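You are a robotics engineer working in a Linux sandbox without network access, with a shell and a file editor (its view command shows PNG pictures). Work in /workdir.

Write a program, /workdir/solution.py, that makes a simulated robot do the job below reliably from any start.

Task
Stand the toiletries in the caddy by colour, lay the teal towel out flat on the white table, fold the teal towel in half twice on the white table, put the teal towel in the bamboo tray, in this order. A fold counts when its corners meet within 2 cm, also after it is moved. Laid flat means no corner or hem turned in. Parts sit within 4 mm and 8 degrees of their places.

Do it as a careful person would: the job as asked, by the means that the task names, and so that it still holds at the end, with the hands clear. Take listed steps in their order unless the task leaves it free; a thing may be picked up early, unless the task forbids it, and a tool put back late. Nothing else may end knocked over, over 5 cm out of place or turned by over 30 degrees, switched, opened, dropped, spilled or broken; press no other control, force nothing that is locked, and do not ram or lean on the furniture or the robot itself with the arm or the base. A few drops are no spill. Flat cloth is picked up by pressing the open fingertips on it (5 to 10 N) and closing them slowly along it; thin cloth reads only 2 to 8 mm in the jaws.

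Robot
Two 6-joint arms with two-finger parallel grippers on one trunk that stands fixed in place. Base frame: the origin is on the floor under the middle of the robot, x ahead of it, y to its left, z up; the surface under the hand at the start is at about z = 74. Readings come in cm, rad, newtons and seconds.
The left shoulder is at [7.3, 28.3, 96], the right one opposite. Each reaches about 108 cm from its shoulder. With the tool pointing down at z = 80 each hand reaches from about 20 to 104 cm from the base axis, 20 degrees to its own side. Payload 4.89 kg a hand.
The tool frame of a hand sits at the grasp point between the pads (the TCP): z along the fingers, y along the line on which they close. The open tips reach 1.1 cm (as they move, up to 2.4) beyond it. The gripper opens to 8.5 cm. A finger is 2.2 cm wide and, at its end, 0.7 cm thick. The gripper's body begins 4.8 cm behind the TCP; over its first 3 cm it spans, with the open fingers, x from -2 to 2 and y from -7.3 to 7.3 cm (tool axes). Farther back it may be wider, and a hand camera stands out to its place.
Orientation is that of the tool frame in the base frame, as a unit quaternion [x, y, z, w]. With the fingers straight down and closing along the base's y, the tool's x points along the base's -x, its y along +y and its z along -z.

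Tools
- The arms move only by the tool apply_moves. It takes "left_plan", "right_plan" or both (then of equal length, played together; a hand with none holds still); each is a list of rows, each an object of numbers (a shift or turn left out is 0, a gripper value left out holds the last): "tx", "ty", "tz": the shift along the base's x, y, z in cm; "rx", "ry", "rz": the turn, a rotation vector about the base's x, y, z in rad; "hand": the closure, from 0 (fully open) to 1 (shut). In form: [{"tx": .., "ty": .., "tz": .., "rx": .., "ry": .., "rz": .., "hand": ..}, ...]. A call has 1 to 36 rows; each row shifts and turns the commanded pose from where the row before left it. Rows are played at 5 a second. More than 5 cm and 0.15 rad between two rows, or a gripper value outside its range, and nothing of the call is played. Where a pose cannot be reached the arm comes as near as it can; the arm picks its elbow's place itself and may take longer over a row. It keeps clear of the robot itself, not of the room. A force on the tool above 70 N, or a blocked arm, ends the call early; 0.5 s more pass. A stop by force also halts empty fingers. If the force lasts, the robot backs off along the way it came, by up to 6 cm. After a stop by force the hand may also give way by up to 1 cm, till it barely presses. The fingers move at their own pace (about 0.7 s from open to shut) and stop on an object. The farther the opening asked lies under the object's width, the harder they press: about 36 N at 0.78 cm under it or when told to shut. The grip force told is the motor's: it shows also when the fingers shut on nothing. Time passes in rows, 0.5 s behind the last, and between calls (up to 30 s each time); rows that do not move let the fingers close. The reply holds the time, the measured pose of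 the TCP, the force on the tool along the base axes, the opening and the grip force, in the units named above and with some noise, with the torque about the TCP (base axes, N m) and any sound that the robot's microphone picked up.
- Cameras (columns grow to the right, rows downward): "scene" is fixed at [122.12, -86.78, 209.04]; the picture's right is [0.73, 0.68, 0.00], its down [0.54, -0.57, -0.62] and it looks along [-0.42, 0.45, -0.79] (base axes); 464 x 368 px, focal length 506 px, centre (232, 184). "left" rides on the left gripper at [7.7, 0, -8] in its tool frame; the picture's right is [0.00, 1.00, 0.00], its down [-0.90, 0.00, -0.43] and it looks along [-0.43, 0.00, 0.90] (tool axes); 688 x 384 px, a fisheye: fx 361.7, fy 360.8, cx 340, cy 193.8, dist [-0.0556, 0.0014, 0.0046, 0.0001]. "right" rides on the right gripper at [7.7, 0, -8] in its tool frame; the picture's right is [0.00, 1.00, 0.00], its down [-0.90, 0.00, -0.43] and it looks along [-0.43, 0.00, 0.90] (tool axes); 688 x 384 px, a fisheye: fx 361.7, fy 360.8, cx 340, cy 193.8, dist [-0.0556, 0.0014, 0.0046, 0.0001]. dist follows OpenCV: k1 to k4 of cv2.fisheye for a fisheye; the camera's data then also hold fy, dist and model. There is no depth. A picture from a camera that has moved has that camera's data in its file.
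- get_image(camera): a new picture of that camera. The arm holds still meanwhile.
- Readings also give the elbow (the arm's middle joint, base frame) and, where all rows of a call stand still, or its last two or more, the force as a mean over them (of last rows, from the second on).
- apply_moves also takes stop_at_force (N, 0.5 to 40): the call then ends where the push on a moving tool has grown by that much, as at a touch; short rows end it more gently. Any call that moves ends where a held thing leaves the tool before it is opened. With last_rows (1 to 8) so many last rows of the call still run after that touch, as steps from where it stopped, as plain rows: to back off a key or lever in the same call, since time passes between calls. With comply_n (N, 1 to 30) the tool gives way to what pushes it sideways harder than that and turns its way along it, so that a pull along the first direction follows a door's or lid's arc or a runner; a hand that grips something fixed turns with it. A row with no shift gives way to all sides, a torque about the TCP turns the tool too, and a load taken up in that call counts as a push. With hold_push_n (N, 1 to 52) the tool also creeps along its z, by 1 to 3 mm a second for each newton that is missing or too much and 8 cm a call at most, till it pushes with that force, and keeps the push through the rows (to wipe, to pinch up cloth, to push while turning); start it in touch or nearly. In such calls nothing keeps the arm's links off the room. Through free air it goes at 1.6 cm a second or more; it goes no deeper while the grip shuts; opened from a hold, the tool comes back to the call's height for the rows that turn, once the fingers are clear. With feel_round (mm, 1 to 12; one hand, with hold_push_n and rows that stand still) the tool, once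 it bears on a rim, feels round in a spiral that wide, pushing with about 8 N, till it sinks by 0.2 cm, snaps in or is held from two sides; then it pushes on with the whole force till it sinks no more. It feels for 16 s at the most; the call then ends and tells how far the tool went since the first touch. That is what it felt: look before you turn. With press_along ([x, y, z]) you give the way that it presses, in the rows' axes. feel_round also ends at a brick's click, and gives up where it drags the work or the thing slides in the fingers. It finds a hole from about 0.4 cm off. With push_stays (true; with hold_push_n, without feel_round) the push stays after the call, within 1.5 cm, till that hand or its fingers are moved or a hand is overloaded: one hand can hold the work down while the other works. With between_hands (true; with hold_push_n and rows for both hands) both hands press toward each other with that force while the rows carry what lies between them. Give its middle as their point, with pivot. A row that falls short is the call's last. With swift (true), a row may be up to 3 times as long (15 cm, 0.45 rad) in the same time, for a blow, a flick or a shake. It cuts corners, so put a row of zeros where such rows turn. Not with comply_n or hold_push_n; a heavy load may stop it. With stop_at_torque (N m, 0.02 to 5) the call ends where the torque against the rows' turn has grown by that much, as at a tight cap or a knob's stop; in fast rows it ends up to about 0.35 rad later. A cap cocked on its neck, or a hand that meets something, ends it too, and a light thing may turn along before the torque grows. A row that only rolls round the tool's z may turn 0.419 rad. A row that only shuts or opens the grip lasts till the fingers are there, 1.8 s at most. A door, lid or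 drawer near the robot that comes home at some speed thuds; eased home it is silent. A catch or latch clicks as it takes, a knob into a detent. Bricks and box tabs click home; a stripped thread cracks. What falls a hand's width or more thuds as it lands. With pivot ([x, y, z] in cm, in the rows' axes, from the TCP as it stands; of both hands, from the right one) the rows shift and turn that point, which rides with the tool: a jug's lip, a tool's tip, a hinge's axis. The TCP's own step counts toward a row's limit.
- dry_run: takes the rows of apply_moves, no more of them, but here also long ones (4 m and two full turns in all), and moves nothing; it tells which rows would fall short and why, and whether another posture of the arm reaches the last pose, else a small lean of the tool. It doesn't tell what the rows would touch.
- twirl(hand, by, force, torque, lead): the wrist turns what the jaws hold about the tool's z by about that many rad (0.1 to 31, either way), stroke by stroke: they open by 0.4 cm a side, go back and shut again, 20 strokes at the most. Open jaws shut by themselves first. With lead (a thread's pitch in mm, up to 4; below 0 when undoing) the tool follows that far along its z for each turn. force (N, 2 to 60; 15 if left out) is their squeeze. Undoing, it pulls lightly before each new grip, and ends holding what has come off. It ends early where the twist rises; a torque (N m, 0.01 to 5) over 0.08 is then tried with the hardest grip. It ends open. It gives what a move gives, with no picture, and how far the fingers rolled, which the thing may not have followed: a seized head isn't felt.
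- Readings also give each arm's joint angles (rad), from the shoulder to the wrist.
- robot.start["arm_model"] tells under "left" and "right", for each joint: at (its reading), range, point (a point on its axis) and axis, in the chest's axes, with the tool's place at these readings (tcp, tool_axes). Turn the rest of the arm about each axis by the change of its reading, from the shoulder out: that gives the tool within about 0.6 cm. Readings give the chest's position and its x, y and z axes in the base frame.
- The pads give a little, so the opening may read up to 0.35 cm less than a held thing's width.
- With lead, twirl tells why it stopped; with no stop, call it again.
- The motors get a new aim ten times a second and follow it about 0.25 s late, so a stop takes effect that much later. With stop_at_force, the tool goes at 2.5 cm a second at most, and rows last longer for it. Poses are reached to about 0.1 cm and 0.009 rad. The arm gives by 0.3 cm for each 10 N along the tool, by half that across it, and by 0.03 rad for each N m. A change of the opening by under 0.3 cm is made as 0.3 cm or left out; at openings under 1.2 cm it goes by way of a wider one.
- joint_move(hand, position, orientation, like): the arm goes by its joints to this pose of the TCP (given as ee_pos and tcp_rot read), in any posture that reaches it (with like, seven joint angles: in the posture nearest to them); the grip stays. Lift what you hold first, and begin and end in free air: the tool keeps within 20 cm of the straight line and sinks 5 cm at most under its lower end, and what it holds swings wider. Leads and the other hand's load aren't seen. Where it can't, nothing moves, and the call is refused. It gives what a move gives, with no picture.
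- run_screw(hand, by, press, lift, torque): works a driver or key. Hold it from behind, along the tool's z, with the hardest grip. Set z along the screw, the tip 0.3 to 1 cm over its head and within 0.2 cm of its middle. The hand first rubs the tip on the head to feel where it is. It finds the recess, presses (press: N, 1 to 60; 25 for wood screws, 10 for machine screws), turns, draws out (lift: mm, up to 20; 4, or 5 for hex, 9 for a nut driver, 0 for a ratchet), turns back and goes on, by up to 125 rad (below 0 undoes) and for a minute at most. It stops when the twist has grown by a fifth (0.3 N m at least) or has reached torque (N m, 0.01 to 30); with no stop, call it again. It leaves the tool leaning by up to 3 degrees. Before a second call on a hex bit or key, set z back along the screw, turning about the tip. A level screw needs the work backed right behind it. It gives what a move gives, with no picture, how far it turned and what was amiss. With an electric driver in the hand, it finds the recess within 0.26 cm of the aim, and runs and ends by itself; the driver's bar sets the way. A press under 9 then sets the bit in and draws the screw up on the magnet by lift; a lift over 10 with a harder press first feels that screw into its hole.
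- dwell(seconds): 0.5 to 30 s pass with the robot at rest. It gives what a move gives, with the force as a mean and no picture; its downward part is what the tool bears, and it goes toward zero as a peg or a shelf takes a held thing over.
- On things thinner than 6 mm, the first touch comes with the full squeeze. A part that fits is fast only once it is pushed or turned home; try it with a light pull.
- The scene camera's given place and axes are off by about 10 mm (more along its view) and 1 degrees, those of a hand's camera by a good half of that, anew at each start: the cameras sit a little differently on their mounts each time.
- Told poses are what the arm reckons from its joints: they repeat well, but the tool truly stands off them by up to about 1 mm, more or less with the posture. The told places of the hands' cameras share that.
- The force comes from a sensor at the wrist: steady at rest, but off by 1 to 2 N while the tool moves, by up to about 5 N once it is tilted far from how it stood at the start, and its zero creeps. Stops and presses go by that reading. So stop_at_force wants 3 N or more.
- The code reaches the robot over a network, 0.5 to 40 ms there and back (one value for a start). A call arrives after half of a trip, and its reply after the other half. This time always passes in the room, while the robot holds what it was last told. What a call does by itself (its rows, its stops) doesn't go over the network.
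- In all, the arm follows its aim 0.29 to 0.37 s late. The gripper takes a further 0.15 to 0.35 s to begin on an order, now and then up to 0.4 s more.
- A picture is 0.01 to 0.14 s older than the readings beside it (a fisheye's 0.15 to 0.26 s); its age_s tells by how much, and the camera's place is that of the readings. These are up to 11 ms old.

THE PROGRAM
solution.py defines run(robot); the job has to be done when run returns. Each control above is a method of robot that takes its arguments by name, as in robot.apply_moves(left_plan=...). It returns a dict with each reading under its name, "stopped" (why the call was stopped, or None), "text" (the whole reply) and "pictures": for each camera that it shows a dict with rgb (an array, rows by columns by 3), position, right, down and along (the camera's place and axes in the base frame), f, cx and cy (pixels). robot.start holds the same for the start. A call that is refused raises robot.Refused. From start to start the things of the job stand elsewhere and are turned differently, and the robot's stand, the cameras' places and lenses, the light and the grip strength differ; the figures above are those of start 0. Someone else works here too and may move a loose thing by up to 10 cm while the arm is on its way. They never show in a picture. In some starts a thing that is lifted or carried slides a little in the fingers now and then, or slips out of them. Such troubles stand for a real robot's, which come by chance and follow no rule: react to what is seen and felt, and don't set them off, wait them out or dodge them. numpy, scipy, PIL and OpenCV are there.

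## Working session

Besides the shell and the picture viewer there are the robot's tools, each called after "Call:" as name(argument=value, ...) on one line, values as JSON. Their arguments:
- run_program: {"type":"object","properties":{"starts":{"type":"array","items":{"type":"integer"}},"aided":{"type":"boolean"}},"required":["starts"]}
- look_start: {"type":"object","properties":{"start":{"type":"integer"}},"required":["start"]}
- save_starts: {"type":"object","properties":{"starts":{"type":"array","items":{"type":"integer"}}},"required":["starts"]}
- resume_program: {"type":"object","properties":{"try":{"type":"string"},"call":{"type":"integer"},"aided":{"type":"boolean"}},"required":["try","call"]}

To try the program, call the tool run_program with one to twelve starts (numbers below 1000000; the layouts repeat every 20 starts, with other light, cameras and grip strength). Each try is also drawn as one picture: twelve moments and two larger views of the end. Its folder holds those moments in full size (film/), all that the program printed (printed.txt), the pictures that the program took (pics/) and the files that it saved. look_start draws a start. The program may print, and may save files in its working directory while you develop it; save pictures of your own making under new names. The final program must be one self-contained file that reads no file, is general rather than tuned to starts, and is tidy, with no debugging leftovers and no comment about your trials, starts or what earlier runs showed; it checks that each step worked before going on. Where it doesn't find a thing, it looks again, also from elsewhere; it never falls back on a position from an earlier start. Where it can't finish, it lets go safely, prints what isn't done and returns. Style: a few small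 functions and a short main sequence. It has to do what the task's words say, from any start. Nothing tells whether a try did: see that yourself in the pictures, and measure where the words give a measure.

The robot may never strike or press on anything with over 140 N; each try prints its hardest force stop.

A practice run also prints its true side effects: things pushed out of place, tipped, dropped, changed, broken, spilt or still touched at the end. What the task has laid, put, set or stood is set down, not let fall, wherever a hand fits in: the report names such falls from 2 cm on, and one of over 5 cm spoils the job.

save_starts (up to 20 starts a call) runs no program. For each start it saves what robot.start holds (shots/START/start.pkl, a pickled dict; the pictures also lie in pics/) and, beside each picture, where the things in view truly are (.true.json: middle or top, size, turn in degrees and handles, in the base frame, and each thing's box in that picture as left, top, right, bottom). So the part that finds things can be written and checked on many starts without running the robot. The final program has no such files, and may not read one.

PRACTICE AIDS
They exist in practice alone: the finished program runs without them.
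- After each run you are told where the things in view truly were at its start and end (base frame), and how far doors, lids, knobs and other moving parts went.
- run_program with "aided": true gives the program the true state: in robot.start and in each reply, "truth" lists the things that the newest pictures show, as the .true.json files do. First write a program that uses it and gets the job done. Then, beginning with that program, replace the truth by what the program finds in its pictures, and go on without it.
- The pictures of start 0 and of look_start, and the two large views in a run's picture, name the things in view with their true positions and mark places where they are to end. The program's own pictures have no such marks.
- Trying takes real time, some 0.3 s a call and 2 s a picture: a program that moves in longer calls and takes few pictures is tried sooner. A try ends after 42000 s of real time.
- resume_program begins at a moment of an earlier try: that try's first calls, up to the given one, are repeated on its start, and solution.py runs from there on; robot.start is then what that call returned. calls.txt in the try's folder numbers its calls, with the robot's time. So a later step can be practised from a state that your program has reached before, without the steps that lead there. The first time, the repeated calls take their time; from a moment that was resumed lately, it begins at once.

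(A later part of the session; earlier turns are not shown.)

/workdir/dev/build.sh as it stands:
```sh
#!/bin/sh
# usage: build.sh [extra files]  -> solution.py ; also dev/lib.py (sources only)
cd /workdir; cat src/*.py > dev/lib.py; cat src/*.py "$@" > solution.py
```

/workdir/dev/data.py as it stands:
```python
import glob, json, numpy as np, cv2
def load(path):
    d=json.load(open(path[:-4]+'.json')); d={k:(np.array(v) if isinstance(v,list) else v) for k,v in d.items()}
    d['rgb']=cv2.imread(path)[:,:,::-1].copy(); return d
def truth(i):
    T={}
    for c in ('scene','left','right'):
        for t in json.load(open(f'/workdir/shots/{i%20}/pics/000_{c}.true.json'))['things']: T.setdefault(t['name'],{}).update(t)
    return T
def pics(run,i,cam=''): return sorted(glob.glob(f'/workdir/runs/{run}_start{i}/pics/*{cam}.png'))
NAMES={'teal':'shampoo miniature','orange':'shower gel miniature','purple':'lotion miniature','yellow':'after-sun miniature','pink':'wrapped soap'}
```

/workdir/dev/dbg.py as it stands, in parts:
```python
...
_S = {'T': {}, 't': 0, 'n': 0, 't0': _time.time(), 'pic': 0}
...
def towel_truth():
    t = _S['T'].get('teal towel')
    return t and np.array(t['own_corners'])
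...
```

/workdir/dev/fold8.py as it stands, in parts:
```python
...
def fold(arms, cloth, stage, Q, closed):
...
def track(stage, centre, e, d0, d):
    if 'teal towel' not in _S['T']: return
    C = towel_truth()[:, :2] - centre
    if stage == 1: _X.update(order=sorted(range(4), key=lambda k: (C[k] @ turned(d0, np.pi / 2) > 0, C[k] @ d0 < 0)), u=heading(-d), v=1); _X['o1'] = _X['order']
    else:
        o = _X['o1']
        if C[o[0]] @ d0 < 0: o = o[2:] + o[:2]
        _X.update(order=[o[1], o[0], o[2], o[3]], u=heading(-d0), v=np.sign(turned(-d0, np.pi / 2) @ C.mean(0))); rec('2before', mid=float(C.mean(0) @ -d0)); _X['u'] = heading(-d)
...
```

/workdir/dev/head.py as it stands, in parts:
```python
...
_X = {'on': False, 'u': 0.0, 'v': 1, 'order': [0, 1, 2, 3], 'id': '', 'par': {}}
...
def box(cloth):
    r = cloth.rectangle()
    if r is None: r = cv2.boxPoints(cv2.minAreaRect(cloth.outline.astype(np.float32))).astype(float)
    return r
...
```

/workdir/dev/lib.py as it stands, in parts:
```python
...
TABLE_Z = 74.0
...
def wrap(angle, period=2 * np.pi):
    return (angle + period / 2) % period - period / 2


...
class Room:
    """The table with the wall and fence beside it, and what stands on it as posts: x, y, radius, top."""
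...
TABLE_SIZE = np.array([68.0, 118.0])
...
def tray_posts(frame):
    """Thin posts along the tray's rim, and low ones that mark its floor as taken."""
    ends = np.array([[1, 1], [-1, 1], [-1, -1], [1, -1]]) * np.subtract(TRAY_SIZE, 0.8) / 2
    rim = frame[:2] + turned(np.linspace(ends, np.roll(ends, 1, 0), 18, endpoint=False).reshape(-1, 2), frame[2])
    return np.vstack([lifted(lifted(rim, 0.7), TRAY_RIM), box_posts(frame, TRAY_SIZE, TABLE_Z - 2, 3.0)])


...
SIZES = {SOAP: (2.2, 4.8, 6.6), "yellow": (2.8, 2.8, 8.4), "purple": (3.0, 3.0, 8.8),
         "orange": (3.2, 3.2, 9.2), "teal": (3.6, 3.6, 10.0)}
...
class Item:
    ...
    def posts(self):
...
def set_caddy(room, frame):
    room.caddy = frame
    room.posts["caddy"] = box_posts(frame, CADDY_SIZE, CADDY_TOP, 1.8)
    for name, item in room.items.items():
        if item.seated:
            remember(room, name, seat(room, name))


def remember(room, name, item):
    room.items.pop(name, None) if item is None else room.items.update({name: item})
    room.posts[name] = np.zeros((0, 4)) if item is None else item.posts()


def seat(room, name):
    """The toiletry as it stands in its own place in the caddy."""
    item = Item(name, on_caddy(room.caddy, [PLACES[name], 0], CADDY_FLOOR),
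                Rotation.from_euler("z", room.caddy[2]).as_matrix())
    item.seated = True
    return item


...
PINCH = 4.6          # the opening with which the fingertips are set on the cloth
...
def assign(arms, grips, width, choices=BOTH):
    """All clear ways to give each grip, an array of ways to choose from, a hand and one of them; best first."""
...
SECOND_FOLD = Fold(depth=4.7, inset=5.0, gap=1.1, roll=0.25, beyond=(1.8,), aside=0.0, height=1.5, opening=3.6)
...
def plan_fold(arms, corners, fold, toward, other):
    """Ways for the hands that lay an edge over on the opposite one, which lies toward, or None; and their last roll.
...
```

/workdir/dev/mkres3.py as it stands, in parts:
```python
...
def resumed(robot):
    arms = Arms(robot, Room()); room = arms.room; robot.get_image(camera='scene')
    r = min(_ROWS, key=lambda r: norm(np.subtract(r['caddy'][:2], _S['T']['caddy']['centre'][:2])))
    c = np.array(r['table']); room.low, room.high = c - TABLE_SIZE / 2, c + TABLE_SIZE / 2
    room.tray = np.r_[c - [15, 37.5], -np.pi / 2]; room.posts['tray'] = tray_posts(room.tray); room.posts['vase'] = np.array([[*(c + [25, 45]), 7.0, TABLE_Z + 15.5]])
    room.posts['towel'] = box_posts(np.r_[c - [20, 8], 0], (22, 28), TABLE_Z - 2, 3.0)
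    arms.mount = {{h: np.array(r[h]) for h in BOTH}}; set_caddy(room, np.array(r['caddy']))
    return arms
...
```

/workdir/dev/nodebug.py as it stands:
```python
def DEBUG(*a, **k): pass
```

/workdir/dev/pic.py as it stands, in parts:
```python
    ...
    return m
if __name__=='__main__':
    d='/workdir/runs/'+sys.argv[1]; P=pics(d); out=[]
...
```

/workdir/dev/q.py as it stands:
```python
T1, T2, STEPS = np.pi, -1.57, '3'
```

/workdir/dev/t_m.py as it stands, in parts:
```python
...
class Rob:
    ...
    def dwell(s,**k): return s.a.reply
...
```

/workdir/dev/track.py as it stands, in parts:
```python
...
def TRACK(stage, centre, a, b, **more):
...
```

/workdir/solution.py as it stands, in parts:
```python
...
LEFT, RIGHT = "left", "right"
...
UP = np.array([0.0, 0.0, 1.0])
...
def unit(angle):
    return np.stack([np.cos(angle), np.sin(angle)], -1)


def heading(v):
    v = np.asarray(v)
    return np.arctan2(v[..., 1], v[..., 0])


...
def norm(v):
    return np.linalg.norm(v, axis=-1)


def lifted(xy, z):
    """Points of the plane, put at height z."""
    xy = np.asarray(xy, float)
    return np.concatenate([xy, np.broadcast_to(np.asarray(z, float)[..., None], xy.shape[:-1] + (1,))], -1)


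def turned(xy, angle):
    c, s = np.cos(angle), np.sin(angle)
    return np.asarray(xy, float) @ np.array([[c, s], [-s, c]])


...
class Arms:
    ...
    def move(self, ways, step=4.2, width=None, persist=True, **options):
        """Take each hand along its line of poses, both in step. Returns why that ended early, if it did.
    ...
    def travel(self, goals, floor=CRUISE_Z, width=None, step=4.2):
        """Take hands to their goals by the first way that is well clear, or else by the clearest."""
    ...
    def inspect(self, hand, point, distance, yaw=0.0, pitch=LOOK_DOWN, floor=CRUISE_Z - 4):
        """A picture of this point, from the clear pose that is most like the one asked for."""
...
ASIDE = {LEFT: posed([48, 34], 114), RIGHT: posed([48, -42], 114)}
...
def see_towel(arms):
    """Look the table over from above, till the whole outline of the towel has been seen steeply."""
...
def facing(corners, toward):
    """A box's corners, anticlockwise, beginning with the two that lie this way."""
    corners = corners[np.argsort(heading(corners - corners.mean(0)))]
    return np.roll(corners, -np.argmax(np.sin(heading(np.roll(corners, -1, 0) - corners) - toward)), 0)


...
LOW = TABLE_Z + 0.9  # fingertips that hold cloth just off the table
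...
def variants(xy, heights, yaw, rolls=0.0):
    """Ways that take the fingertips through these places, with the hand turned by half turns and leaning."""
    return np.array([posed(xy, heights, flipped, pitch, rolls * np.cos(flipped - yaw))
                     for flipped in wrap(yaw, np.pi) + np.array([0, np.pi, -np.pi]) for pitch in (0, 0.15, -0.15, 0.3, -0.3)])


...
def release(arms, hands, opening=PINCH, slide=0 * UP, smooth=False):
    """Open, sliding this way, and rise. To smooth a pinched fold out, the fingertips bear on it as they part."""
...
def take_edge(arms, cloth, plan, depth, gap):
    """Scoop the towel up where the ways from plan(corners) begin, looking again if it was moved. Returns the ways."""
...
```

```bash
cd /workdir && cat dev/mkres3.py; cat dev/res.py; cat dev/br.sh; cat src/h_fold.py | sed -n 1,121p; grep -h '2before' runs/049_start10[5-9]/log.txt | cut -c1-100
```

```text
import sys; sys.path.insert(0,'/workdir/dev')
import numpy as np
from pic import mounts
from data import truth
rows=[]
for d in sys.argv[1:]:
    M=mounts('/workdir/runs/'+d); T=truth(int(d.split('start')[1])); tb=[t for n,t in T.items() if 'table' in n][0]; c=T['caddy']
    rows.append(dict(left=M['left'].tolist(),right=M['right'].tolist(),table=tb.get('centre',tb.get('top'))[:2],caddy=[*c['centre'][:2],float(np.radians(c['yaw']))]))
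print(f'''

_ROWS = {rows}
def resumed(robot):
    arms = Arms(robot, Room()); room = arms.room; robot.get_image(camera='scene')
    r = min(_ROWS, key=lambda r: norm(np.subtract(r['caddy'][:2], _S['T']['caddy']['centre'][:2])))
    c = np.array(r['table']); room.low, room.high = c - TABLE_SIZE / 2, c + TABLE_SIZE / 2
    room.tray = np.r_[c - [15, 37.5], -np.pi / 2]; room.posts['tray'] = tray_posts(room.tray); room.posts['vase'] = np.array([[*(c + [25, 45]), 7.0, TABLE_Z + 15.5]])
    room.posts['towel'] = box_posts(np.r_[c - [20, 8], 0], (22, 28), TABLE_Z - 2, 3.0)
    arms.mount = {{h: np.array(r[h]) for h in BOTH}}; set_caddy(room, np.array(r['caddy']))
    return arms
def run(robot):
    arms = resumed(robot)
    for name in SIZES:
        t = _S['T'].get(_NAMES[name])
        remember(arms.room, name, seat(arms.room, name) if t and in_box(np.array(t['centre']), arms.room.caddy, CADDY_SIZE) else t and Item(name, [*t['centre'][:2], 74], np.eye(3)))
    attempt(arms, "standing", stand_toiletries, [()])
    free_hands(arms)
''')

def resumed(robot):
    room = Room(); arms = Arms(robot, room); robot.get_image(camera='scene')
    tb = np.array([60.0, 0.0]); room.low, room.high = tb - [34, 59], tb + [34, 59]
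    set_caddy(room, np.array([35.8, 46.2, 1.5533430342749532])); room.posts['vase'] = np.array([[*(tb + [25, 45]), 7, 89.5]])
    room.tray = np.r_[tb + [-15, -37.5], 0]; room.posts['tray'] = tray_posts(room.tray)
    for k in SIZES: remember(room, k, seat(room, k))
    arms.mount = {h: np.array(v) for h, v in {'right': [0.19, -0.29, -0.44, 0.0052, 0.0003, -0.0061], 'left': [0.36, 0.19, -0.55, 0.0054, -0.0023, -0.0087]}.items()}
    return arms

sh dev/build.sh dev/caddies.py dev/head.py dev/res.py dev/track.py dev/q.py dev/main_r5.py dev/dbg.py; python -m py_compile solution.py


# ---------------------------------------------------------------- folding the towel

# How deep an edge is held, how far from its ends, with what gap and roll; how far beyond the other edge each hand
# aims it and how far aside, for the layers shift as they bend; how high it is let go, and with what opening.
Fold = collections.namedtuple("Fold", "depth inset gap roll beyond aside height opening")
FIRST_FOLD = Fold(depth=3.8, inset=2.0, gap=0.8, roll=0.05, beyond=(0.9, 0.5), aside=0.8, height=1.1, opening=3.0)
SECOND_FOLD = Fold(depth=4.7, inset=5.0, gap=1.1, roll=0.25, beyond=(1.8,), aside=0.0, height=1.5, opening=3.6)
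DRAG_DEPTH = 3.0
Q = {}  #D


def halved(corners, toward):
    """The corners of a box once it is folded in half this way."""
    a, b, c, d = facing(corners, toward)
    return np.array([a, b, (b + c) / 2, (a + d) / 2])


def plan_fold(arms, corners, fold, toward, other):
    """Ways for the hands that lay an edge over on the opposite one, which lies toward, or None; and their last roll.

    Each begins over the edge and goes on where the hand has shut. The other fold is made toward other.
    """
    a, b, c, d = facing(corners, toward + np.pi)
    along, over = unit(heading(b - a)), unit(heading(c + d - a - b))
    shares = np.array([0, 0, 0.03, 0.25, 0.45, 0.55, 0.75, 0.9, 1])
    ends = sorted(([a, d] + fold.inset * along, [b, c] - fold.inset * along), key=lambda end: -end[0] @ unit(other))
    lines = [(first + fold.depth * over, last + fold.aside * unit(other) - (fold.depth - beyond) * over)
             for (first, last), beyond in zip(ends, fold.beyond)]
    arch = 0.85 * np.minimum(shares, 1 - shares) * norm(lines[0][0] - lines[0][1]) + [11, 0, 1.5, 1.5, 0, 0, 0, 0, 0]
    landing = np.outer(np.arange(len(shares)) == 0, -(fold.depth + 1) / 2 * over)
    for roll in (0.8, 0.65, 0.5):
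        rolls = np.r_[0, np.interp(shares[1:], [0, 0.5, 1], [-fold.roll, 0.1, roll])]
        grips = [variants(p + np.outer(shares, q - p) + landing, LOW + fold.height * shares + arch,
                          heading(over) + np.pi / 2, rolls) for p, q in lines]
        for ways in assign(arms, grips, PINCH)[:1]:
            return ways, roll
    return None, 0


def curves(start, angle, end, last_angle):
    """Smooth lines from a place and direction to another, as rows of x, y and direction; short and gentle ones first."""
    t, found = np.linspace(0, 1, 25)[:, None], []
    for lead, trail in itertools.product((5, 12, 22, 35), repeat=2):
        points = np.array([start, start + lead * unit(angle), end - trail * unit(last_angle), end])[:, None]
        for _ in range(2):
            points = (1 - t) * points[:-1] + t * points[1:]
        found.append(lifted((1 - t) * points[0] + t * points[1], np.unwrap(heading(points[1] - points[0]))))
    steps = np.diff(found, axis=1)
    return np.array(found)[np.argsort((norm(steps[..., :2]) + 150 * steps[..., 2] ** 2 / norm(steps[..., :2])).sum(1))]


def plan_drag(arms, corners, ahead):
    """The right hand's way that draws the folded towel, by its end that lies ahead, into the tray; or None.

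    It begins over that end. The towel trails the hand round to the tray's far end and over its rim.
    """
    room, (a, b, c, d) = arms.room, facing(corners, ahead)
    ahead, length, inward = heading(a + b - c - d), norm(a + b - c - d) / 2, wrap(room.tray[2], np.pi) + np.pi
    trail, rim = 0.7 * length - DRAG_DEPTH, room.tray[:2] - TRAY_SIZE[0] / 2 * unit(inward)
    onward = np.array([1, 0.5 * length + 10, 0.5 * length + 19])
    for curve in curves(0.15 * (a + b) + 0.35 * (c + d), ahead, rim - (3 + 0.7 * length) * unit(inward), inward):
        xy = curve[:, :2] + trail * unit(curve[:, 2])
        edges = np.array([p + side * norm(a - b) / 2 * unit(curve[:, 2] + np.pi / 2) for p in (curve[:, :2], xy) for side in (1, -1)])
        xy = np.vstack([xy[0] + (DRAG_DEPTH + 1) / 2 * unit(ahead), xy[0], xy, xy[-1] + np.outer(onward, unit(inward))])
        heights = TABLE_Z + np.r_[12, 0.9, [3] * len(curve), 5.5, 5.5, 2.2]
        ways = variants(xy, heights, ahead + np.pi / 2, np.r_[0, [SCOOP_ROLL] * (len(xy) - 3), 0.1, -0.15])
        ways[..., 3] += np.pad(curve[:, 2] - curve[0, 2], (2, 3), "edge")
        if room.free_gap(edges).min() > 0 and np.abs(np.diff(curve[:, 2])).max() < 0.8:
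            for choice in assign(arms, [ways[np.abs(ways[:, 0, 4]) < 0.2]], PINCH, [RIGHT])[:1]:
                return choice
    return None


def plan_folds(arms, corners):
    """The directions of the two folds, across the short side first, that leave the hands the most room; or None."""
    long, best = heading(np.diff(corners, axis=0)[sides(corners)[:2].argmax()]), (0, None)
    for first, second in itertools.product((long + np.pi / 2, long - np.pi / 2), (long, long + np.pi)):
        half = halved(corners, first)
        ease = plan_fold(arms, corners, FIRST_FOLD, first, second)[1] * plan_fold(arms, half, SECOND_FOLD, second, first)[1]
        if ease > best[0] and (ways := plan_drag(arms, halved(half, second), second + np.pi)):
            ease -= 0.02 * np.abs(np.diff(ways[RIGHT][:, 3])).sum()
            best = max(best, (ease, (first, second)), key=lambda plan: plan[0])
    return best[1]


def take_edge(arms, cloth, plan, depth, gap):
    """Scoop the towel up where the ways from plan(corners) begin, looking again if it was moved. Returns the ways."""
    for _ in range(3):
        ways = plan(cloth.box())
        if ways and scoop(arms, cloth, {hand: way[1] for hand, way in ways.items()}, depth, gap):
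            DEBUG(arms, "pinched", list(ways), ways=[w[[0, 1, -1]].round(2) for w in ways.values()], who=list(ways))  #D
            return ways
        cloth = see_towel(arms)
    raise Trouble("the hands cannot get at the towel's edge")


def fold_in_half(arms, cloth, fold, toward, other):
    """Lay one half of the towel over on the other."""
    TRACK(3 - len(fold.beyond), cloth.middle, toward, other, box=cloth.box())  #D
    ways = take_edge(arms, cloth, lambda corners: plan_fold(arms, corners, fold, toward, other)[0], fold.depth, fold.gap)
    arms.move({hand: way[2:] for hand, way in ways.items()}, step=1.6)
    DEBUG(arms, "down", list(ways))  #D
    release(arms, list(ways), fold.opening, 0.3 * UP)


def draw_to_tray(arms, cloth, ahead):
    """Draw the folded towel into the tray by its closed end, which lies ahead. Returns how far that turned it."""
    room = arms.room
    tray = find_tray(room, [arms.inspect(RIGHT, lifted(room.tray[:2], TABLE_Z), 42)])
    room.tray = room.tray if tray is None else tray
    TRACK(3, cloth.middle, 0, 0, tray=room.tray)  #D
    way = take_edge(arms, cloth, lambda corners: plan_drag(arms, corners, ahead), DRAG_DEPTH, 0)[RIGHT]
    TRACK(4, cloth.middle, way[-1, 3] - way[0, 3], 0)  #D
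    if not arms.move({RIGHT: way[2:-3]}, step=2.0, persist=False):
        DEBUG(arms, "runin", [RIGHT], turn=np.abs(np.diff(way[:, 3])).sum())  #D
        arms.move({RIGHT: way[-3:]}, step=1.5, persist=False)
    DEBUG(arms, "down", [RIGHT])  #D
    release(arms, [RIGHT], 3.4)
    return arms.pose[RIGHT][3] - way[0, 3]
361/633 2before [[0.0, 0.0, 0.3], [0.2, 0.5, 1.2], [-40.7, 0.3, 1.3], [-41.6, -0.2, 0.3]] 0.52 76.6 
526/960 2before [[0.0, -0.0, 0.3], [-0.1, 0.3, 0.9], [-40.0, 0.1, 1.9], [-41.7, -0.3, 0.3]] 0.51 76.
321/582 2before [[0.0, -0.0, 0.3], [0.2, 0.4, 1.8], [-40.7, -0.0, 2.1], [-41.6, -0.5, 0.8]] 0.52 76.
497/923 2before [[0.0, -0.0, 0.3], [0.2, -0.0, 1.5], [-40.3, 0.3, 1.7], [-41.8, -0.7, 0.3]] 0.52 76.
335/605 2before [[0.0, -0.0, 0.3], [0.1, 1.1, 0.9], [-40.7, 1.1, 1.6], [-41.8, 0.4, 0.3]] 0.51 76.2 
348/650 2before [[0.0, 0.0, 0.3], [0.6, 0.2, 1.5], [-40.4, 0.3, 0.9], [-41.6, -0.4, 0.3]] 0.52 76.5 
366/658 2before [[0.0, -0.0, 0.3], [0.2, 0.6, 1.6], [-40.0, 0.5, 1.9], [-41.5, -0.4, 0.3]] 0.52 76.2
```

```bash
cd /workdir && cat src/*.py > dev/lib.py && cat > dev/rollfeas.py <<'EOF'
import sys; sys.path.insert(0,'/workdir/dev')
import json,glob,re
src=open('/workdir/dev/lib.py').read().replace('for roll in (0.8, 0.65, 0.5):','for roll in ROLLS:').replace('for ways in assign(arms, grips, PINCH)[:1]:\n            return ways, roll','for ways in assign(arms, grips, W)[:1]:\n            return ways, roll')
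src='\n'.join(l for l in src.split('\n') if not l.endswith('#D'))
exec(src)
from data import truth
class A: pass
def room_of(s):
    T=truth(s%20); tb=[t for n,t in T.items() if 'table' in n][0]; cd=T['caddy']; room=Room()
    c=np.array(tb.get('centre',tb.get('top'))[:2]); room.low,room.high=c-TABLE_SIZE/2,c+TABLE_SIZE/2
    room.tray=np.r_[c-[15,37.5],0]; room.posts['tray']=tray_posts(room.tray); room.posts['vase']=np.array([[*(c+[25,45]),7.0,TABLE_Z+15.5]])
    set_caddy(room,np.r_[cd['centre'][:2],np.radians(cd['yaw'])])
    for k in SIZES: remember(room,k,seat(room,k))
    return room
if __name__=='__main__':
  for f in sorted(glob.glob('/workdir/runs/049_start*/rec.jsonl')):
    s=int(re.search(r'start(\d+)',f).group(1)); a=A(); a.room=room_of(s)
    for l in open(f):
        r=json.loads(l)
        if r['tag']=='1before': first=r['u']
        if r['tag']=='2before':
            out=[]
            for ROLLS,W,h in (((0.8,0.65,0.5),PINCH,1.5),((1.3,1.2,1.1,1.0,0.9,0.8),3.6,1.5),((1.3,1.2,1.1,1.0,0.9,0.8),3.6,2.5),((1.4,1.3,1.2,1.1,1.0,0.9,0.8),3.6,3.5)):
                w,roll=plan_fold(a,np.array(r['box']),SECOND_FOLD._replace(height=h),r['u'],first)
                out.append(w and f"{list(w)[0][0]} {roll} p{list(w.values())[0][0,4]:.2f}")
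            pre=f"{s} {r['call']} mid {np.round(r['mid'])} first {wrap(first):.2f} second {wrap(r['u']):.2f} {out}"
        if r['tag']=='2done': print(pre,np.array(r['R'])[:,2], np.array(r['R'])[3,:2])
EOF
python3 dev/rollfeas.py
```

```text
100 334 mid [62. -4.] first 1.55 second 3.13 ['r 0.8 p0.00', 'r 0.9 p0.00', 'r 0.9 p0.00', 'r 0.9 p0.00'] [0.3 0.9 1.4 1.8] [ 0.69 -0.41]
100 502 mid [62. -4.] first 1.58 second -3.13 ['r 0.8 p0.00', 'r 0.9 p0.00', 'r 0.9 p0.00', 'l 1.0 p0.00'] [0.3 0.9 1.5 2.2] [ 0.6  -0.29]
101 357 mid [47. -5.] first 1.54 second 3.12 ['r 0.65 p0.00', 'r 0.8 p-0.30', 'r 0.8 p-0.30', 'r 0.8 p-0.30'] [0.3 0.8 1.1 2.6] [ 0.59 -0.22]
101 892 mid [49. -2.] first 1.81 second -2.90 ['r 0.8 p0.00', 'r 0.8 p0.00', 'r 0.9 p0.00', 'r 0.9 p0.00'] [0.3 0.8 1.3 2.2] [0.68 0.16]
102 390 mid [ 67. -18.] first -1.57 second 3.14 ['r 0.8 p0.00', 'r 0.9 p0.00', 'r 0.9 p0.00', 'r 1.0 p-0.30'] [0.3 0.9 1.4 2. ] [-0.5 -0.2]
103 322 mid [52. -6.] first -1.59 second 3.13 ['r 0.8 p0.00', 'r 0.9 p0.00', 'r 0.9 p0.00', 'r 0.9 p0.00'] [0.3 0.8 1.2 2.4] [-0.1 -0.2]
103 594 mid [56. -7.] first -0.01 second 1.56 ['l 0.8 p0.00', 'l 1.0 p0.00', 'l 1.1 p0.00', 'l 1.1 p0.00'] [0.3 0.9 1.6 2.2] [ 0.3 -0.1]
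103 816 mid [48. -6.] first 3.14 second 1.57 ['r 0.8 p0.00', 'r 1.0 p0.00', 'l 1.2 p0.15', 'l 1.3 p0.30'] [0.3 0.8 1.5 2.5] [-0.6 -0.8]
103 1007 mid [55.  1.] first 1.55 second 3.12 ['l 0.8 p0.00', 'l 0.9 p0.00', 'l 0.9 p0.00', 'l 1.0 p0.00'] [0.3 0.8 1.3 1.9] [1.01 0.28]
103 1332 mid [58. -6.] first 0.03 second 1.60 ['r 0.8 p-0.15', 'l 1.0 p0.00', 'l 1.1 p-0.30', 'l 1.1 p-0.30'] [0.3 0.9 1.6 2.2] [0.09 0.3 ]
104 379 mid [60. -5.] first 1.57 second 3.14 ['r 0.8 p0.00', 'r 0.9 p0.00', 'r 1.0 p0.15', 'r 1.0 p0.15'] [0.3 0.8 1.2 2.1] [ 0.5 -0. ]
104 797 mid [ 66. -11.] first -0.26 second 1.31 ['l 0.8 p-0.30', 'l 1.0 p-0.15', 'l 1.0 p-0.15', 'l 1.0 p-0.15'] [0.3 0.8 1.6 2.3] [-0.01 -0.41]
105 361 mid [50. -3.] first -1.60 second 3.12 ['r 0.8 p-0.15', 'r 0.8 p-0.15', 'r 0.8 p-0.15', 'r 0.9 p-0.15'] [0.3 0.9 1.2 2.3] [0.78 0.62]
105 526 mid [60. -2.] first -0.04 second 1.53 ['l 0.8 p0.00', 'l 1.0 p0.00', 'l 1.2 p0.15', 'l 1.2 p0.15'] [0.3 0.8 1.3 2.4] [0.01 0.2 ]
106 321 mid [56.  5.] first 1.59 second -3.12 ['l 0.8 p0.00', 'l 0.9 p0.00', 'l 1.0 p0.15', 'l 1.0 p0.15'] [0.3 0.9 1.5 2.1] [-0.4   0.09]
106 497 mid [59. -1.] first 0.00 second 1.57 ['l 0.8 p0.00', 'l 1.0 p0.00', 'l 1.2 p0.15', 'l 1.2 p0.15'] [0.3 0.8 1.3 2.9] [ 1. -1.]
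107 335 mid [60. -2.] first 0.00 second 1.57 ['l 0.8 p0.00', 'l 1.0 p0.00', 'l 1.2 p0.15', 'l 1.2 p0.15'] [0.3 0.7 1.2 2.7] [0.1 0.2]
108 348 mid [50. -2.] first -1.57 second -3.14 ['r 0.8 p0.15', 'r 0.8 p0.15', 'r 0.8 p0.15', 'r 0.9 p0.15'] [0.3 0.9 1.4 2.8] [0.1 0.4]
109 366 mid [56. -4.] first 1.56 second 3.13 ['r 0.8 p0.00', 'r 0.9 p0.00', 'r 0.9 p0.00', 'r 1.0 p0.00'] [0.3 0.9 1.5 2.4] [-0.  -0.2]
110 372 mid [55.  5.] first 1.59 second -3.12 ['l 0.8 p0.00', 'l 1.0 p0.15', 'l 1.0 p0.15', 'l 1.0 p0.00'] [0.3 0.8 0.9 2.7] [ 0.91 -0.48]
110 563 mid [50. -1.] first 1.57 second -3.14 ['l 0.8 p0.15', 'l 0.8 p0.15', 'l 0.8 p0.15', 'l 0.9 p0.30'] [0.3 0.9 1.4 2.4] [-0.3 -0. ]
111 348 mid [60. -1.] first 1.58 second -3.13 ['l 0.8 p0.00', 'r 0.9 p0.00', 'l 1.0 p0.15', 'l 1.0 p0.15'] [0.3 0.8 1.6 2.4] [ 0.4 -0.6]
```

```bash
cd /workdir && sed -i 's/T=truth(int(d.split(.start.)\[1\]))/T=truth(int(d.split("start")[1])%20)/' dev/mkres3.py && python3 dev/mkres3.py 049_start107 049_start108 049_start109 049_start111 | sed '/^def run(robot)/,$d' | grep -v "posts\['towel'\]" | sed 's/-np.pi \/ 2\]; room.posts/0]; room.posts/' > dev/res4.py && cat > dev/main_c1.py <<'EOF'


def plan_fold(arms, corners, fold, toward, other):
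    a, b, c, d = facing(corners, toward + np.pi)
    along, over = unit(heading(b - a)), unit(heading(c + d - a - b))
    shares = np.array([0, 0, 0.03, 0.25, 0.45, 0.55, 0.75, 0.9, 1])
    ends = sorted(([a, d] + fold.inset * along, [b, c] - fold.inset * along), key=lambda end: -end[0] @ unit(other))
    lines = [(first + fold.depth * over, last + fold.aside * unit(other) - (fold.depth - beyond) * over)
             for (first, last), beyond in zip(ends, fold.beyond)]
    arch = 0.85 * np.minimum(shares, 1 - shares) * norm(lines[0][0] - lines[0][1]) + [11, 0, 1.5, 1.5, 0, 0, 0, 0, 0]
    landing = np.outer(np.arange(len(shares)) == 0, -(fold.depth + 1) / 2 * over)
    for roll in np.arange(P.get('roll', 0.8), 0.45, -0.1):
        rolls = np.r_[0, np.interp(shares[1:], [0, 0.5, 1], [-fold.roll, P.get('mid', 0.1), roll])]
        grips = [variants(p + np.outer(shares, q - p) + landing, LOW + fold.height * shares ** P.get('pw', 1) + arch,
                          heading(over) + np.pi / 2, rolls) for p, q in lines]
        for ways in assign(arms, grips, fold.opening)[:1]:
            print('roll', roll)
            return ways, roll
    return None, 0
def show(arms, tag):
    arms.robot.get_image(camera='scene'); C = towel_truth()[_X['order']]
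    print(tag, np.c_[turned(C[:, :2] - C[0, :2], -_X['u']) * [1, _X['v']], C[:, 2] - 74].round(1).tolist(), '3D', norm(C[:, None] - C).max().round(2), 'top', _S['T']['teal towel']['top_z'])
def run(robot):
    arms = resumed(robot)
    for k in SIZES: remember(arms.room, k, seat(arms.room, k))
    first, second = [(0, 1.57), (-1.57, -3.14), (1.56, 3.13), (1.58, -3.13)][int(np.argmin([norm(r['caddy'] - arms.room.caddy) for r in _ROWS]))]
    cloth = see_towel(arms); fold = SECOND_FOLD._replace(**P.get('fold', {}))
    TRACK(2, cloth.middle, second, first, box=cloth.box())
    ways = take_edge(arms, cloth, lambda corners: plan_fold(arms, corners, fold, second, first)[0], fold.depth, fold.gap)
    if P.get('dwell'): robot.dwell(seconds=P['dwell'])
    arms.move({hand: way[2:] for hand, way in ways.items()}, step=1.6)
    if P.get('dwell2'): robot.dwell(seconds=P['dwell2'])
    show(arms, 'down')
    release(arms, list(ways), fold.opening, P.get('slide', 0.3) * UP)
    robot.dwell(seconds=2); show(arms, 'done')
    C = towel_truth().mean(0); hand = RIGHT
    arms.travel({LEFT: ASIDE[LEFT]})
    arms.inspect(hand, C - 5 * lifted(unit(second), 0), 22, wrap(first + np.pi), -0.6, floor=77); show(arms, 'end')
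EOF
cat > dev/bc.sh <<'EOF'
cd /workdir; printf '\nP = dict(%s)\n' "$1" > dev/q.py
sh dev/build.sh dev/caddies.py dev/head.py dev/res4.py dev/track.py dev/nodebug.py dev/q.py ${2:-dev/main_c1.py} dev/dbg.py; python -m py_compile solution.py
EOF
sh dev/bc.sh "dwell=15"; sed -n 333,337p runs/049_start107/calls.txt; cut -c1-200 dev/res4.py
```

```text
333 603.5 s apply_moves
334 604.6 s dwell
335 604.7 s get_image
336 604.8 s dry_run
337 608.1 s apply_moves


_ROWS = [{'left': [0.42, 0.24, 0.0, 0.006981317007977318, -0.0013962634015954637, 0.00017453292519943296], 'right': [-0.01, 0.12, -0.79, -0.0029670597283903604, -0.0015707963267948964, 0.0043633231299
def resumed(robot):
    arms = Arms(robot, Room()); room = arms.room; robot.get_image(camera='scene')
    r = min(_ROWS, key=lambda r: norm(np.subtract(r['caddy'][:2], _S['T']['caddy']['centre'][:2])))
    c = np.array(r['table']); room.low, room.high = c - TABLE_SIZE / 2, c + TABLE_SIZE / 2
    room.tray = np.r_[c - [15, 37.5], 0]; room.posts['tray'] = tray_posts(room.tray); room.posts['vase'] = np.array([[*(c + [25, 45]), 7.0, TABLE_Z + 15.5]])
    arms.mount = {h: np.array(r[h]) for h in BOTH}; set_caddy(room, np.array(r['caddy']))
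    return arms
```

Call:
resume_program(try="049_start107", call=335, aided=true)

```text
start 107: the program ran to its end; ended at 666 s after 30 calls; force stops 0; side effects: none; picture: runs/052_start107/film.png
truly, at the start (base frame, cm): caddy middle [29.0, 18.0, 75.8], turned -79.0 degrees; shampoo miniature middle [42.7, 16.0, 79.0], turned -145.0 degrees; shower gel miniature middle [60.9, 14.6, 78.6], turned 176.0 degrees; lotion miniature middle [54.1, 32.6, 78.4], turned -131.0 degrees; after-sun miniature middle [45.1, 48.3, 78.2], turned -141.0 degrees; wrapped soap middle [67.1, 38.8, 77.3], turned -115.0 degrees; teal towel middle [42.8, -8.0, 76.1], its own corners [[38.9, 2.6, 74.6], [35.0, -7.4, 74.5], [31.5, -17.1, 74.5], [41.9, 0.3, 80.9]], 27% lying open; white table top [55.0, -5.0, 74.0], turned -90.0 degrees; bamboo tray top [40.0, -42.5, 74.5], turned -90.0 degrees; round vase middle [80.0, 40.0, 81.6], turned -90.0 degrees; bamboo tray middle [40.0, -42.5, 75.2], turned -90.0 degrees
truly, at the end (base frame, cm): caddy middle [29.0, 18.0, 75.8], turned -79.0 degrees; shampoo miniature middle [26.9, 27.8, 79.8], turned -146.0 degrees; shower gel miniature middle [28.0, 23.0, 79.4], turned 176.0 degrees; lotion miniature middle [29.0, 18.0, 79.2], turned -131.0 degrees; after-sun miniature middle [30.0, 13.1, 79.0], turned -141.0 degrees; wrapped soap middle [31.0, 8.3, 78.1], turned -79.0 degrees; teal towel middle [59.9, 8.7, 75.2], its own corners [[66.7, 18.8, 74.8], [65.6, 18.6, 74.3], [65.8, 18.6, 76.3], [66.4, 19.1, 75.3]], 27% lying open; white table top [55.0, -5.0, 74.0], turned -90.0 degrees; bamboo tray top [40.0, -42.5, 74.5], turned -90.0 degrees; round vase middle [80.0, 40.0, 81.6], turned -90.0 degrees
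roll 0.8
down [[0.0, -0.0, 0.3], [0.1, 1.2, 0.9], [0.2, 0.7, 3.0], [-3.5, 0.1, 3.3]] 3D 4.61 top 79.0
done [[0.0, -0.0, 0.3], [0.2, 1.1, 0.8], [0.5, 0.8, 1.3], [0.0, 0.2, 2.3]] 3D 2.01 top 77.9
end [[0.0, -0.0, 0.3], [0.2, 1.1, 0.8], [0.5, 0.8, 1.3], [0.0, 0.2, 2.3]] 3D 2.01 top 77.9
```

```bash
cd /workdir; ls runs/052_start107/pics runs/052_start107/film; cat > dev/zs4.py <<'EOF'
import json,glob,sys,numpy as np,collections
for f in sorted(glob.glob('runs/04[12]*/rec.jsonl')):
    P={}
    for l in open(f):
        r=json.loads(l); P[r['tag']]=r
        if r['tag']=='2done' and '2pinched' in P:
            B=np.array(P['2before']['R']); R=np.array(P['2pinched']['R']); D=np.array(P['2down']['R']); E=np.array(r['R'])
            print(f[5:16],r['call'],'pinched',np.c_[(R-B)[2:,0],R[2:,2]].round(1).tolist(),P['2pinched']['w'],'down',D[2:,[0,2]].round(1).tolist(),P['2down']['w'],'done',E[2:,[0,2]].round(1).tolist()); P={}
EOF
python3 dev/zs4.py
```

```text
runs/052_start107/film:
00_0s.png
01_28s.png
02_74s.png
03_99s.png
04_142s.png
05_180s.png
06_251s.png
07_315s.png
08_461s.png
09_571s.png
10_657s.png
11_666s.png

runs/052_start107/pics:
381_left.json
381_left.png
382_scene.json
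382_scene.png
387_left.json
387_left.png
389_right.json
389_right.png
393_left.json
393_left.png
401_scene.json
401_scene.png
405_scene.json
405_scene.png
411_right.json
411_right.png
412_scene.json
412_scene.png
041_start64 398 pinched [[2.6, 3.7], [0.9, 0.6]] [1.16] down [[-1.0, 4.0], [-5.3, 4.3]] [1.09] done [[-0.1, 1.5], [-0.7, 2.0]]
041_start64 607 pinched [[1.8, 3.6], [1.4, 1.1]] [1.16] down [[0.2, 3.3], [-3.3, 4.6]] [1.04] done [[0.5, 1.3], [0.3, 2.3]]
041_start64 820 pinched [[1.6, 2.7], [3.5, 0.6]] [1.12] down [[-2.7, 5.3], [-3.6, 3.3]] [1.09] done [[1.1, 1.4], [0.5, 2.1]]
041_start65 382 pinched [[2.2, 2.9], [2.5, 0.3]] [0.83] down [[0.5, 2.7], [-3.3, 3.0]] [0.76] done [[0.6, 1.3], [0.6, 2.4]]
041_start66 365 pinched [[1.0, 1.2], [2.3, 0.3]] [1.36] down [[-28.7, 1.8], [-41.1, 0.3]] [1.13] done [[-28.7, 1.8], [-41.1, 0.3]]
041_start66 536 pinched [[2.6, 3.7], [2.8, 0.4]] [1.13] down [[0.6, 2.8], [-3.2, 3.1]] [1.13] done [[0.7, 1.2], [0.5, 2.8]]
041_start66 820 pinched [[1.4, 3.4], [1.4, 0.3]] [1.25] down [[0.3, 2.6], [-4.3, 4.2]] [0.96] done [[0.4, 1.2], [0.1, 2.5]]
041_start67 378 pinched [[1.0, 3.0], [1.4, 0.4]] [1.15] down [[0.9, 2.7], [-3.4, 4.4]] [1.08] done [[1.1, 1.3], [1.0, 2.6]]
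041_start67 621 pinched [[1.0, 3.3], [1.7, 1.6]] [1.15] down [[-1.4, 2.0], [-3.6, 3.8]] [1.05] done [[-1.5, 1.3], [-1.2, 2.0]]
041_start67 921 pinched [[1.6, 3.0], [1.1, 0.4]] [1.15] down [[-0.6, 2.3], [-3.8, 4.6]] [1.12] done [[-0.5, 0.8], [0.0, 1.6]]
041_start68 365 pinched [[0.9, 2.4], [1.8, 0.6]] [1.07] down [[0.5, 3.1], [-3.1, 4.5]] [1.01] done [[0.8, 1.2], [0.8, 2.1]]
041_start68 552 pinched [[1.5, 3.2], [1.2, 0.4]] [1.11] down [[1.2, 3.5], [-2.5, 4.4]] [1.01] done [[1.8, 1.2], [1.2, 2.6]]
041_start68 765 pinched [[1.0, 3.1], [1.5, 0.3]] [1.11] down [[0.5, 3.4], [-3.4, 4.3]] [1.05] done [[1.0, 1.4], [0.8, 2.5]]
041_start69 372 pinched [[1.9, 1.5], [3.0, 0.3]] [0.96] down [[-2.9, 3.9], [-4.1, 3.6]] [0.85] done [[1.3, 1.5], [0.8, 2.1]]
041_start69 633 pinched [[0.9, 1.8], [4.2, 0.3]] [1.12] down [[-1.7, 3.7], [-16.2, 0.6]] [1.08] done [[0.2, 1.6], [-16.2, 0.7]]
041_start69 807 pinched [[2.0, 3.4], [2.6, 0.5]] [1.12] down [[1.5, 3.7], [-1.9, 3.5]] [1.08] done [[2.1, 1.8], [1.4, 2.6]]
041_start70 515 pinched [[2.1, 3.5], [3.1, 0.3]] [1.16] down [[-0.4, 4.8], [-4.2, 3.1]] [1.16] done [[1.9, 1.1], [1.8, 2.1]]
041_start70 737 pinched [[2.1, 3.5], [0.5, 1.1]] [1.2] down [[-0.8, 3.2], [-4.0, 5.9]] [1.12] done [[-0.5, 1.5], [-0.4, 2.0]]
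041_start71 386 pinched [[0.6, 2.5], [0.9, 0.3]] [1.25] down [[-0.8, 2.6], [-4.6, 4.4]] [1.12] done [[-0.6, 1.3], [-0.4, 2.5]]
041_start71 779 pinched [[1.1, 2.3], [2.1, 0.3]] [1.28] down [[0.4, 3.3], [-3.6, 4.0]] [1.12] done [[0.9, 1.4], [0.4, 2.7]]
041_start72 489 pinched [[2.4, 3.6], [1.9, 0.7]] [1.08] down [[0.2, 3.2], [-3.6, 3.6]] [1.0] done [[0.5, 1.4], [0.2, 2.4]]
041_start72 746 pinched [[1.0, 2.5], [0.9, 0.3]] [1.05] down [[-0.5, 3.6], [-3.5, 4.3]] [0.97] done [[0.4, 1.6], [0.4, 2.1]]
041_start72 981 pinched [[1.7, 2.2], [2.9, 0.4]] [1.08] down [[0.1, 2.9], [-2.9, 3.4]] [1.0] done [[0.4, 1.4], [0.7, 2.6]]
041_start73 447 pinched [[3.6, 3.6], [2.9, 0.5]] [1.12] down [[0.0, 3.0], [-3.9, 3.5]] [1.05] done [[0.2, 1.5], [-0.5, 3.0]]
041_start73 698 pinched [[1.8, 1.1], [2.7, 0.3]] [1.05] down [[-3.3, 3.8], [-4.4, 4.2]] [0.99] done [[0.9, 1.6], [0.2, 2.3]]
041_start74 372 pinched [[1.0, 2.2], [1.1, 0.3]] [1.08] down [[-0.9, 3.0], [-4.9, 4.6]] [1.04] done [[-0.5, 1.5], [-1.0, 2.3]]
041_start74 611 pinched [[1.4, 1.5], [2.9, 0.3]] [1.08] down [[-2.5, 3.9], [-4.6, 4.3]] [1.0] done [[0.8, 1.3], [0.2, 2.2]]
041_start74 828 pinched [[1.2, 3.1], [1.3, 0.3]] [1.08] down [[0.6, 3.3], [-3.5, 4.4]] [1.0] done [[1.1, 1.4], [0.4, 2.4]]
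041_start75 692 pinched [[1.7, 0.9], [2.3, 0.3]] [1.29] down [[-2.6, 4.4], [-3.9, 4.7]] [1.05] done [[1.2, 1.6], [0.3, 2.1]]
041_start75 936 pinched [[1.1, 2.7], [1.4, 0.3]] [1.08] down [[-0.3, 3.2], [-4.1, 4.3]] [1.01] done [[0.2, 1.4], [0.0, 2.2]]
042_start76 451 pinched [[1.9, 2.9], [2.7, 0.3]] [0.96] down [[1.3, 3.0], [-2.6, 3.3]] [0.87] done [[1.4, 1.4], [1.2, 2.5]]
042_start76 683 pinched [[1.4, 3.9], [0.8, 0.3]] [1.25] down [[-1.3, 4.4], [-3.8, 5.4]] [1.19] done [[0.5, 1.6], [-0.3, 2.3]]
042_start77 621 pinched [[1.7, 3.3], [1.8, 0.4]] [1.12] down [[0.6, 3.4], [-3.8, 4.4]] [0.99] done [[1.0, 1.4], [0.6, 2.3]]
042_start78 411 pinched [[2.0, 3.3], [2.1, 0.3]] [1.2] down [[0.5, 3.0], [-4.4, 3.8]] [1.05] done [[0.9, 1.5], [-0.3, 2.6]]
042_start78 642 pinched [[2.0, 3.2], [2.6, 0.3]] [1.17] down [[-0.0, 3.2], [-3.6, 3.2]] [1.05] done [[0.3, 1.4], [0.1, 2.7]]
042_start78 833 pinched [[1.1, 2.9], [2.1, 0.4]] [1.08] down [[-0.3, 3.3], [-3.5, 3.6]] [0.99] done [[0.0, 1.4], [0.2, 2.5]]
042_start79 477 pinched [[1.6, 3.3], [2.0, 0.4]] [1.12] down [[0.7, 3.1], [-3.3, 3.8]] [1.04] done [[1.0, 1.4], [0.9, 2.3]]
042_start79 802 pinched [[2.2, 3.5], [1.7, 0.8]] [1.16] down [[0.2, 3.0], [-3.8, 4.1]] [1.08] done [[0.6, 1.4], [-0.0, 2.2]]
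042_start79 1179 pinched [[3.1, 4.3], [2.6, 0.3]] [1.12] down [[0.9, 3.5], [-3.4, 3.5]] [1.08] done [[1.0, 1.1], [-0.1, 2.8]]
042_start80 850 pinched [[1.0, 2.7], [1.8, 0.3]] [1.16] down [[0.2, 3.0], [-4.0, 3.9]] [1.08] done [[0.5, 1.4], [0.2, 2.5]]
042_start81 508 pinched [[1.9, 3.4], [1.8, 0.6]] [1.23] down [[0.2, 3.4], [-4.0, 3.8]] [1.08] done [[0.7, 0.9], [0.2, 2.1]]
042_start81 861 pinched [[1.2, 3.2], [1.3, 0.3]] [1.12] down [[0.8, 3.7], [-4.2, 4.7]] [0.94] done [[1.6, 1.3], [1.0, 2.3]]
042_start81 1170 pinched [[0.9, 2.3], [1.8, 1.2]] [1.29] down [[-1.6, 4.2], [-3.7, 3.9]] [1.08] done [[0.7, 1.8], [-0.7, 2.0]]
042_start82 390 pinched [[2.5, 3.7], [1.6, 1.1]] [1.04] down [[0.1, 3.8], [-2.8, 4.3]] [0.96] done [[0.8, 1.4], [0.1, 2.2]]
042_start82 763 pinched [[0.5, 2.6], [0.9, 0.5]] [1.16] down [[-0.5, 3.1], [-3.6, 4.6]] [1.08] done [[-0.0, 1.6], [0.0, 2.2]]
042_start82 977 pinched [[1.0, 2.0], [1.8, 0.3]] [1.12] down [[-2.1, 4.1], [-3.3, 4.6]] [1.08] done [[0.8, 1.6], [-0.4, 2.1]]
042_start83 633 pinched [[0.9, 2.3], [1.4, 0.3]] [0.88] down [[0.8, 3.1], [-3.3, 4.1]] [0.88] done [[1.2, 1.3], [0.8, 2.4]]
042_start83 966 pinched [[1.2, 3.1], [1.2, 0.3]] [1.12] down [[0.0, 3.6], [-4.3, 4.1]] [0.92] done [[0.8, 1.3], [0.3, 2.4]]
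042_start83 1316 pinched [[2.0, 3.3], [1.7, 0.3]] [0.68] down [[1.2, 3.2], [-2.9, 4.4]] [0.68] done [[1.8, 1.4], [0.8, 2.4]]
042_start84 374 pinched [[1.2, 2.4], [1.2, 0.3]] [0.95] down [[-0.2, 3.1], [-4.7, 3.7]] [0.83] done [[0.3, 1.5], [-0.2, 2.6]]
042_start84 707 pinched [[2.9, 3.9], [1.5, 0.7]] [1.0] down [[0.2, 3.4], [-3.6, 4.5]] [0.95] done [[0.7, 1.4], [0.2, 2.4]]
042_start84 1024 pinched [[2.7, 3.7], [3.0, 0.3]] [0.92] down [[0.3, 3.0], [-3.4, 3.2]] [0.83] done [[0.6, 1.4], [0.5, 2.7]]
042_start85 396 pinched [[3.8, 3.9], [3.1, 0.4]] [0.85] down [[1.2, 2.9], [-2.6, 3.3]] [0.79] done [[1.4, 1.5], [1.1, 3.0]]
042_start85 614 pinched [[1.1, 2.4], [2.5, 0.3]] [1.04] down [[-0.6, 3.5], [-3.9, 3.6]] [0.95] done [[0.3, 1.7], [-0.0, 2.3]]
042_start86 366 pinched [[1.5, 4.1], [1.7, 1.8]] [1.07] down [[-1.1, 5.5], [-3.0, 5.3]] [0.93] done [[1.2, 1.3], [0.3, 2.1]]
042_start86 727 pinched [[1.8, 3.3], [2.3, 0.3]] [1.26] down [[0.2, 3.1], [-3.7, 3.8]] [1.07] done [[0.4, 1.4], [0.3, 2.7]]
042_start87 828 pinched [[2.4, 3.4], [2.0, 1.0]] [1.07] down [[0.4, 3.4], [-4.5, 4.4]] [0.95] done [[0.8, 1.3], [-0.0, 2.0]]
042_start87 1049 pinched [[1.7, 3.2], [1.9, 0.3]] [0.88] down [[-0.5, 3.1], [-4.9, 3.8]] [0.85] done [[-0.1, 1.2], [-0.6, 1.9]]
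042_start87 1272 pinched [[1.4, 3.1], [1.6, 0.7]] [1.27] down [[-1.8, 4.3], [-3.4, 4.4]] [1.12] done [[0.8, 1.6], [0.3, 2.3]]
```

View /workdir/runs/052_start107/film.png

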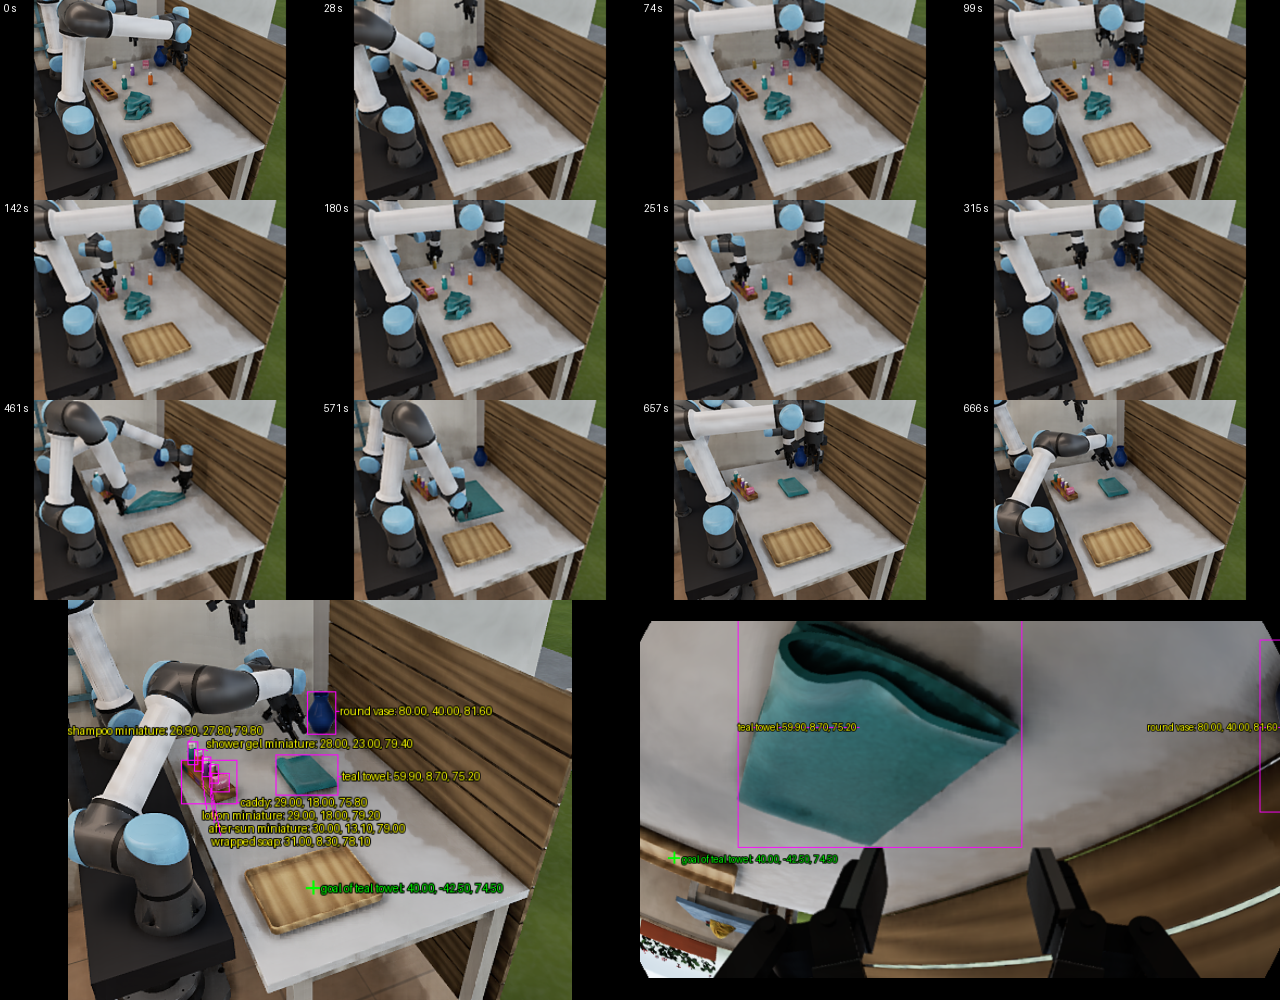

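```bash
cd /workdir && sh dev/bc.sh "fold=dict(inset=8.5)"
```

```text
(no output)
```

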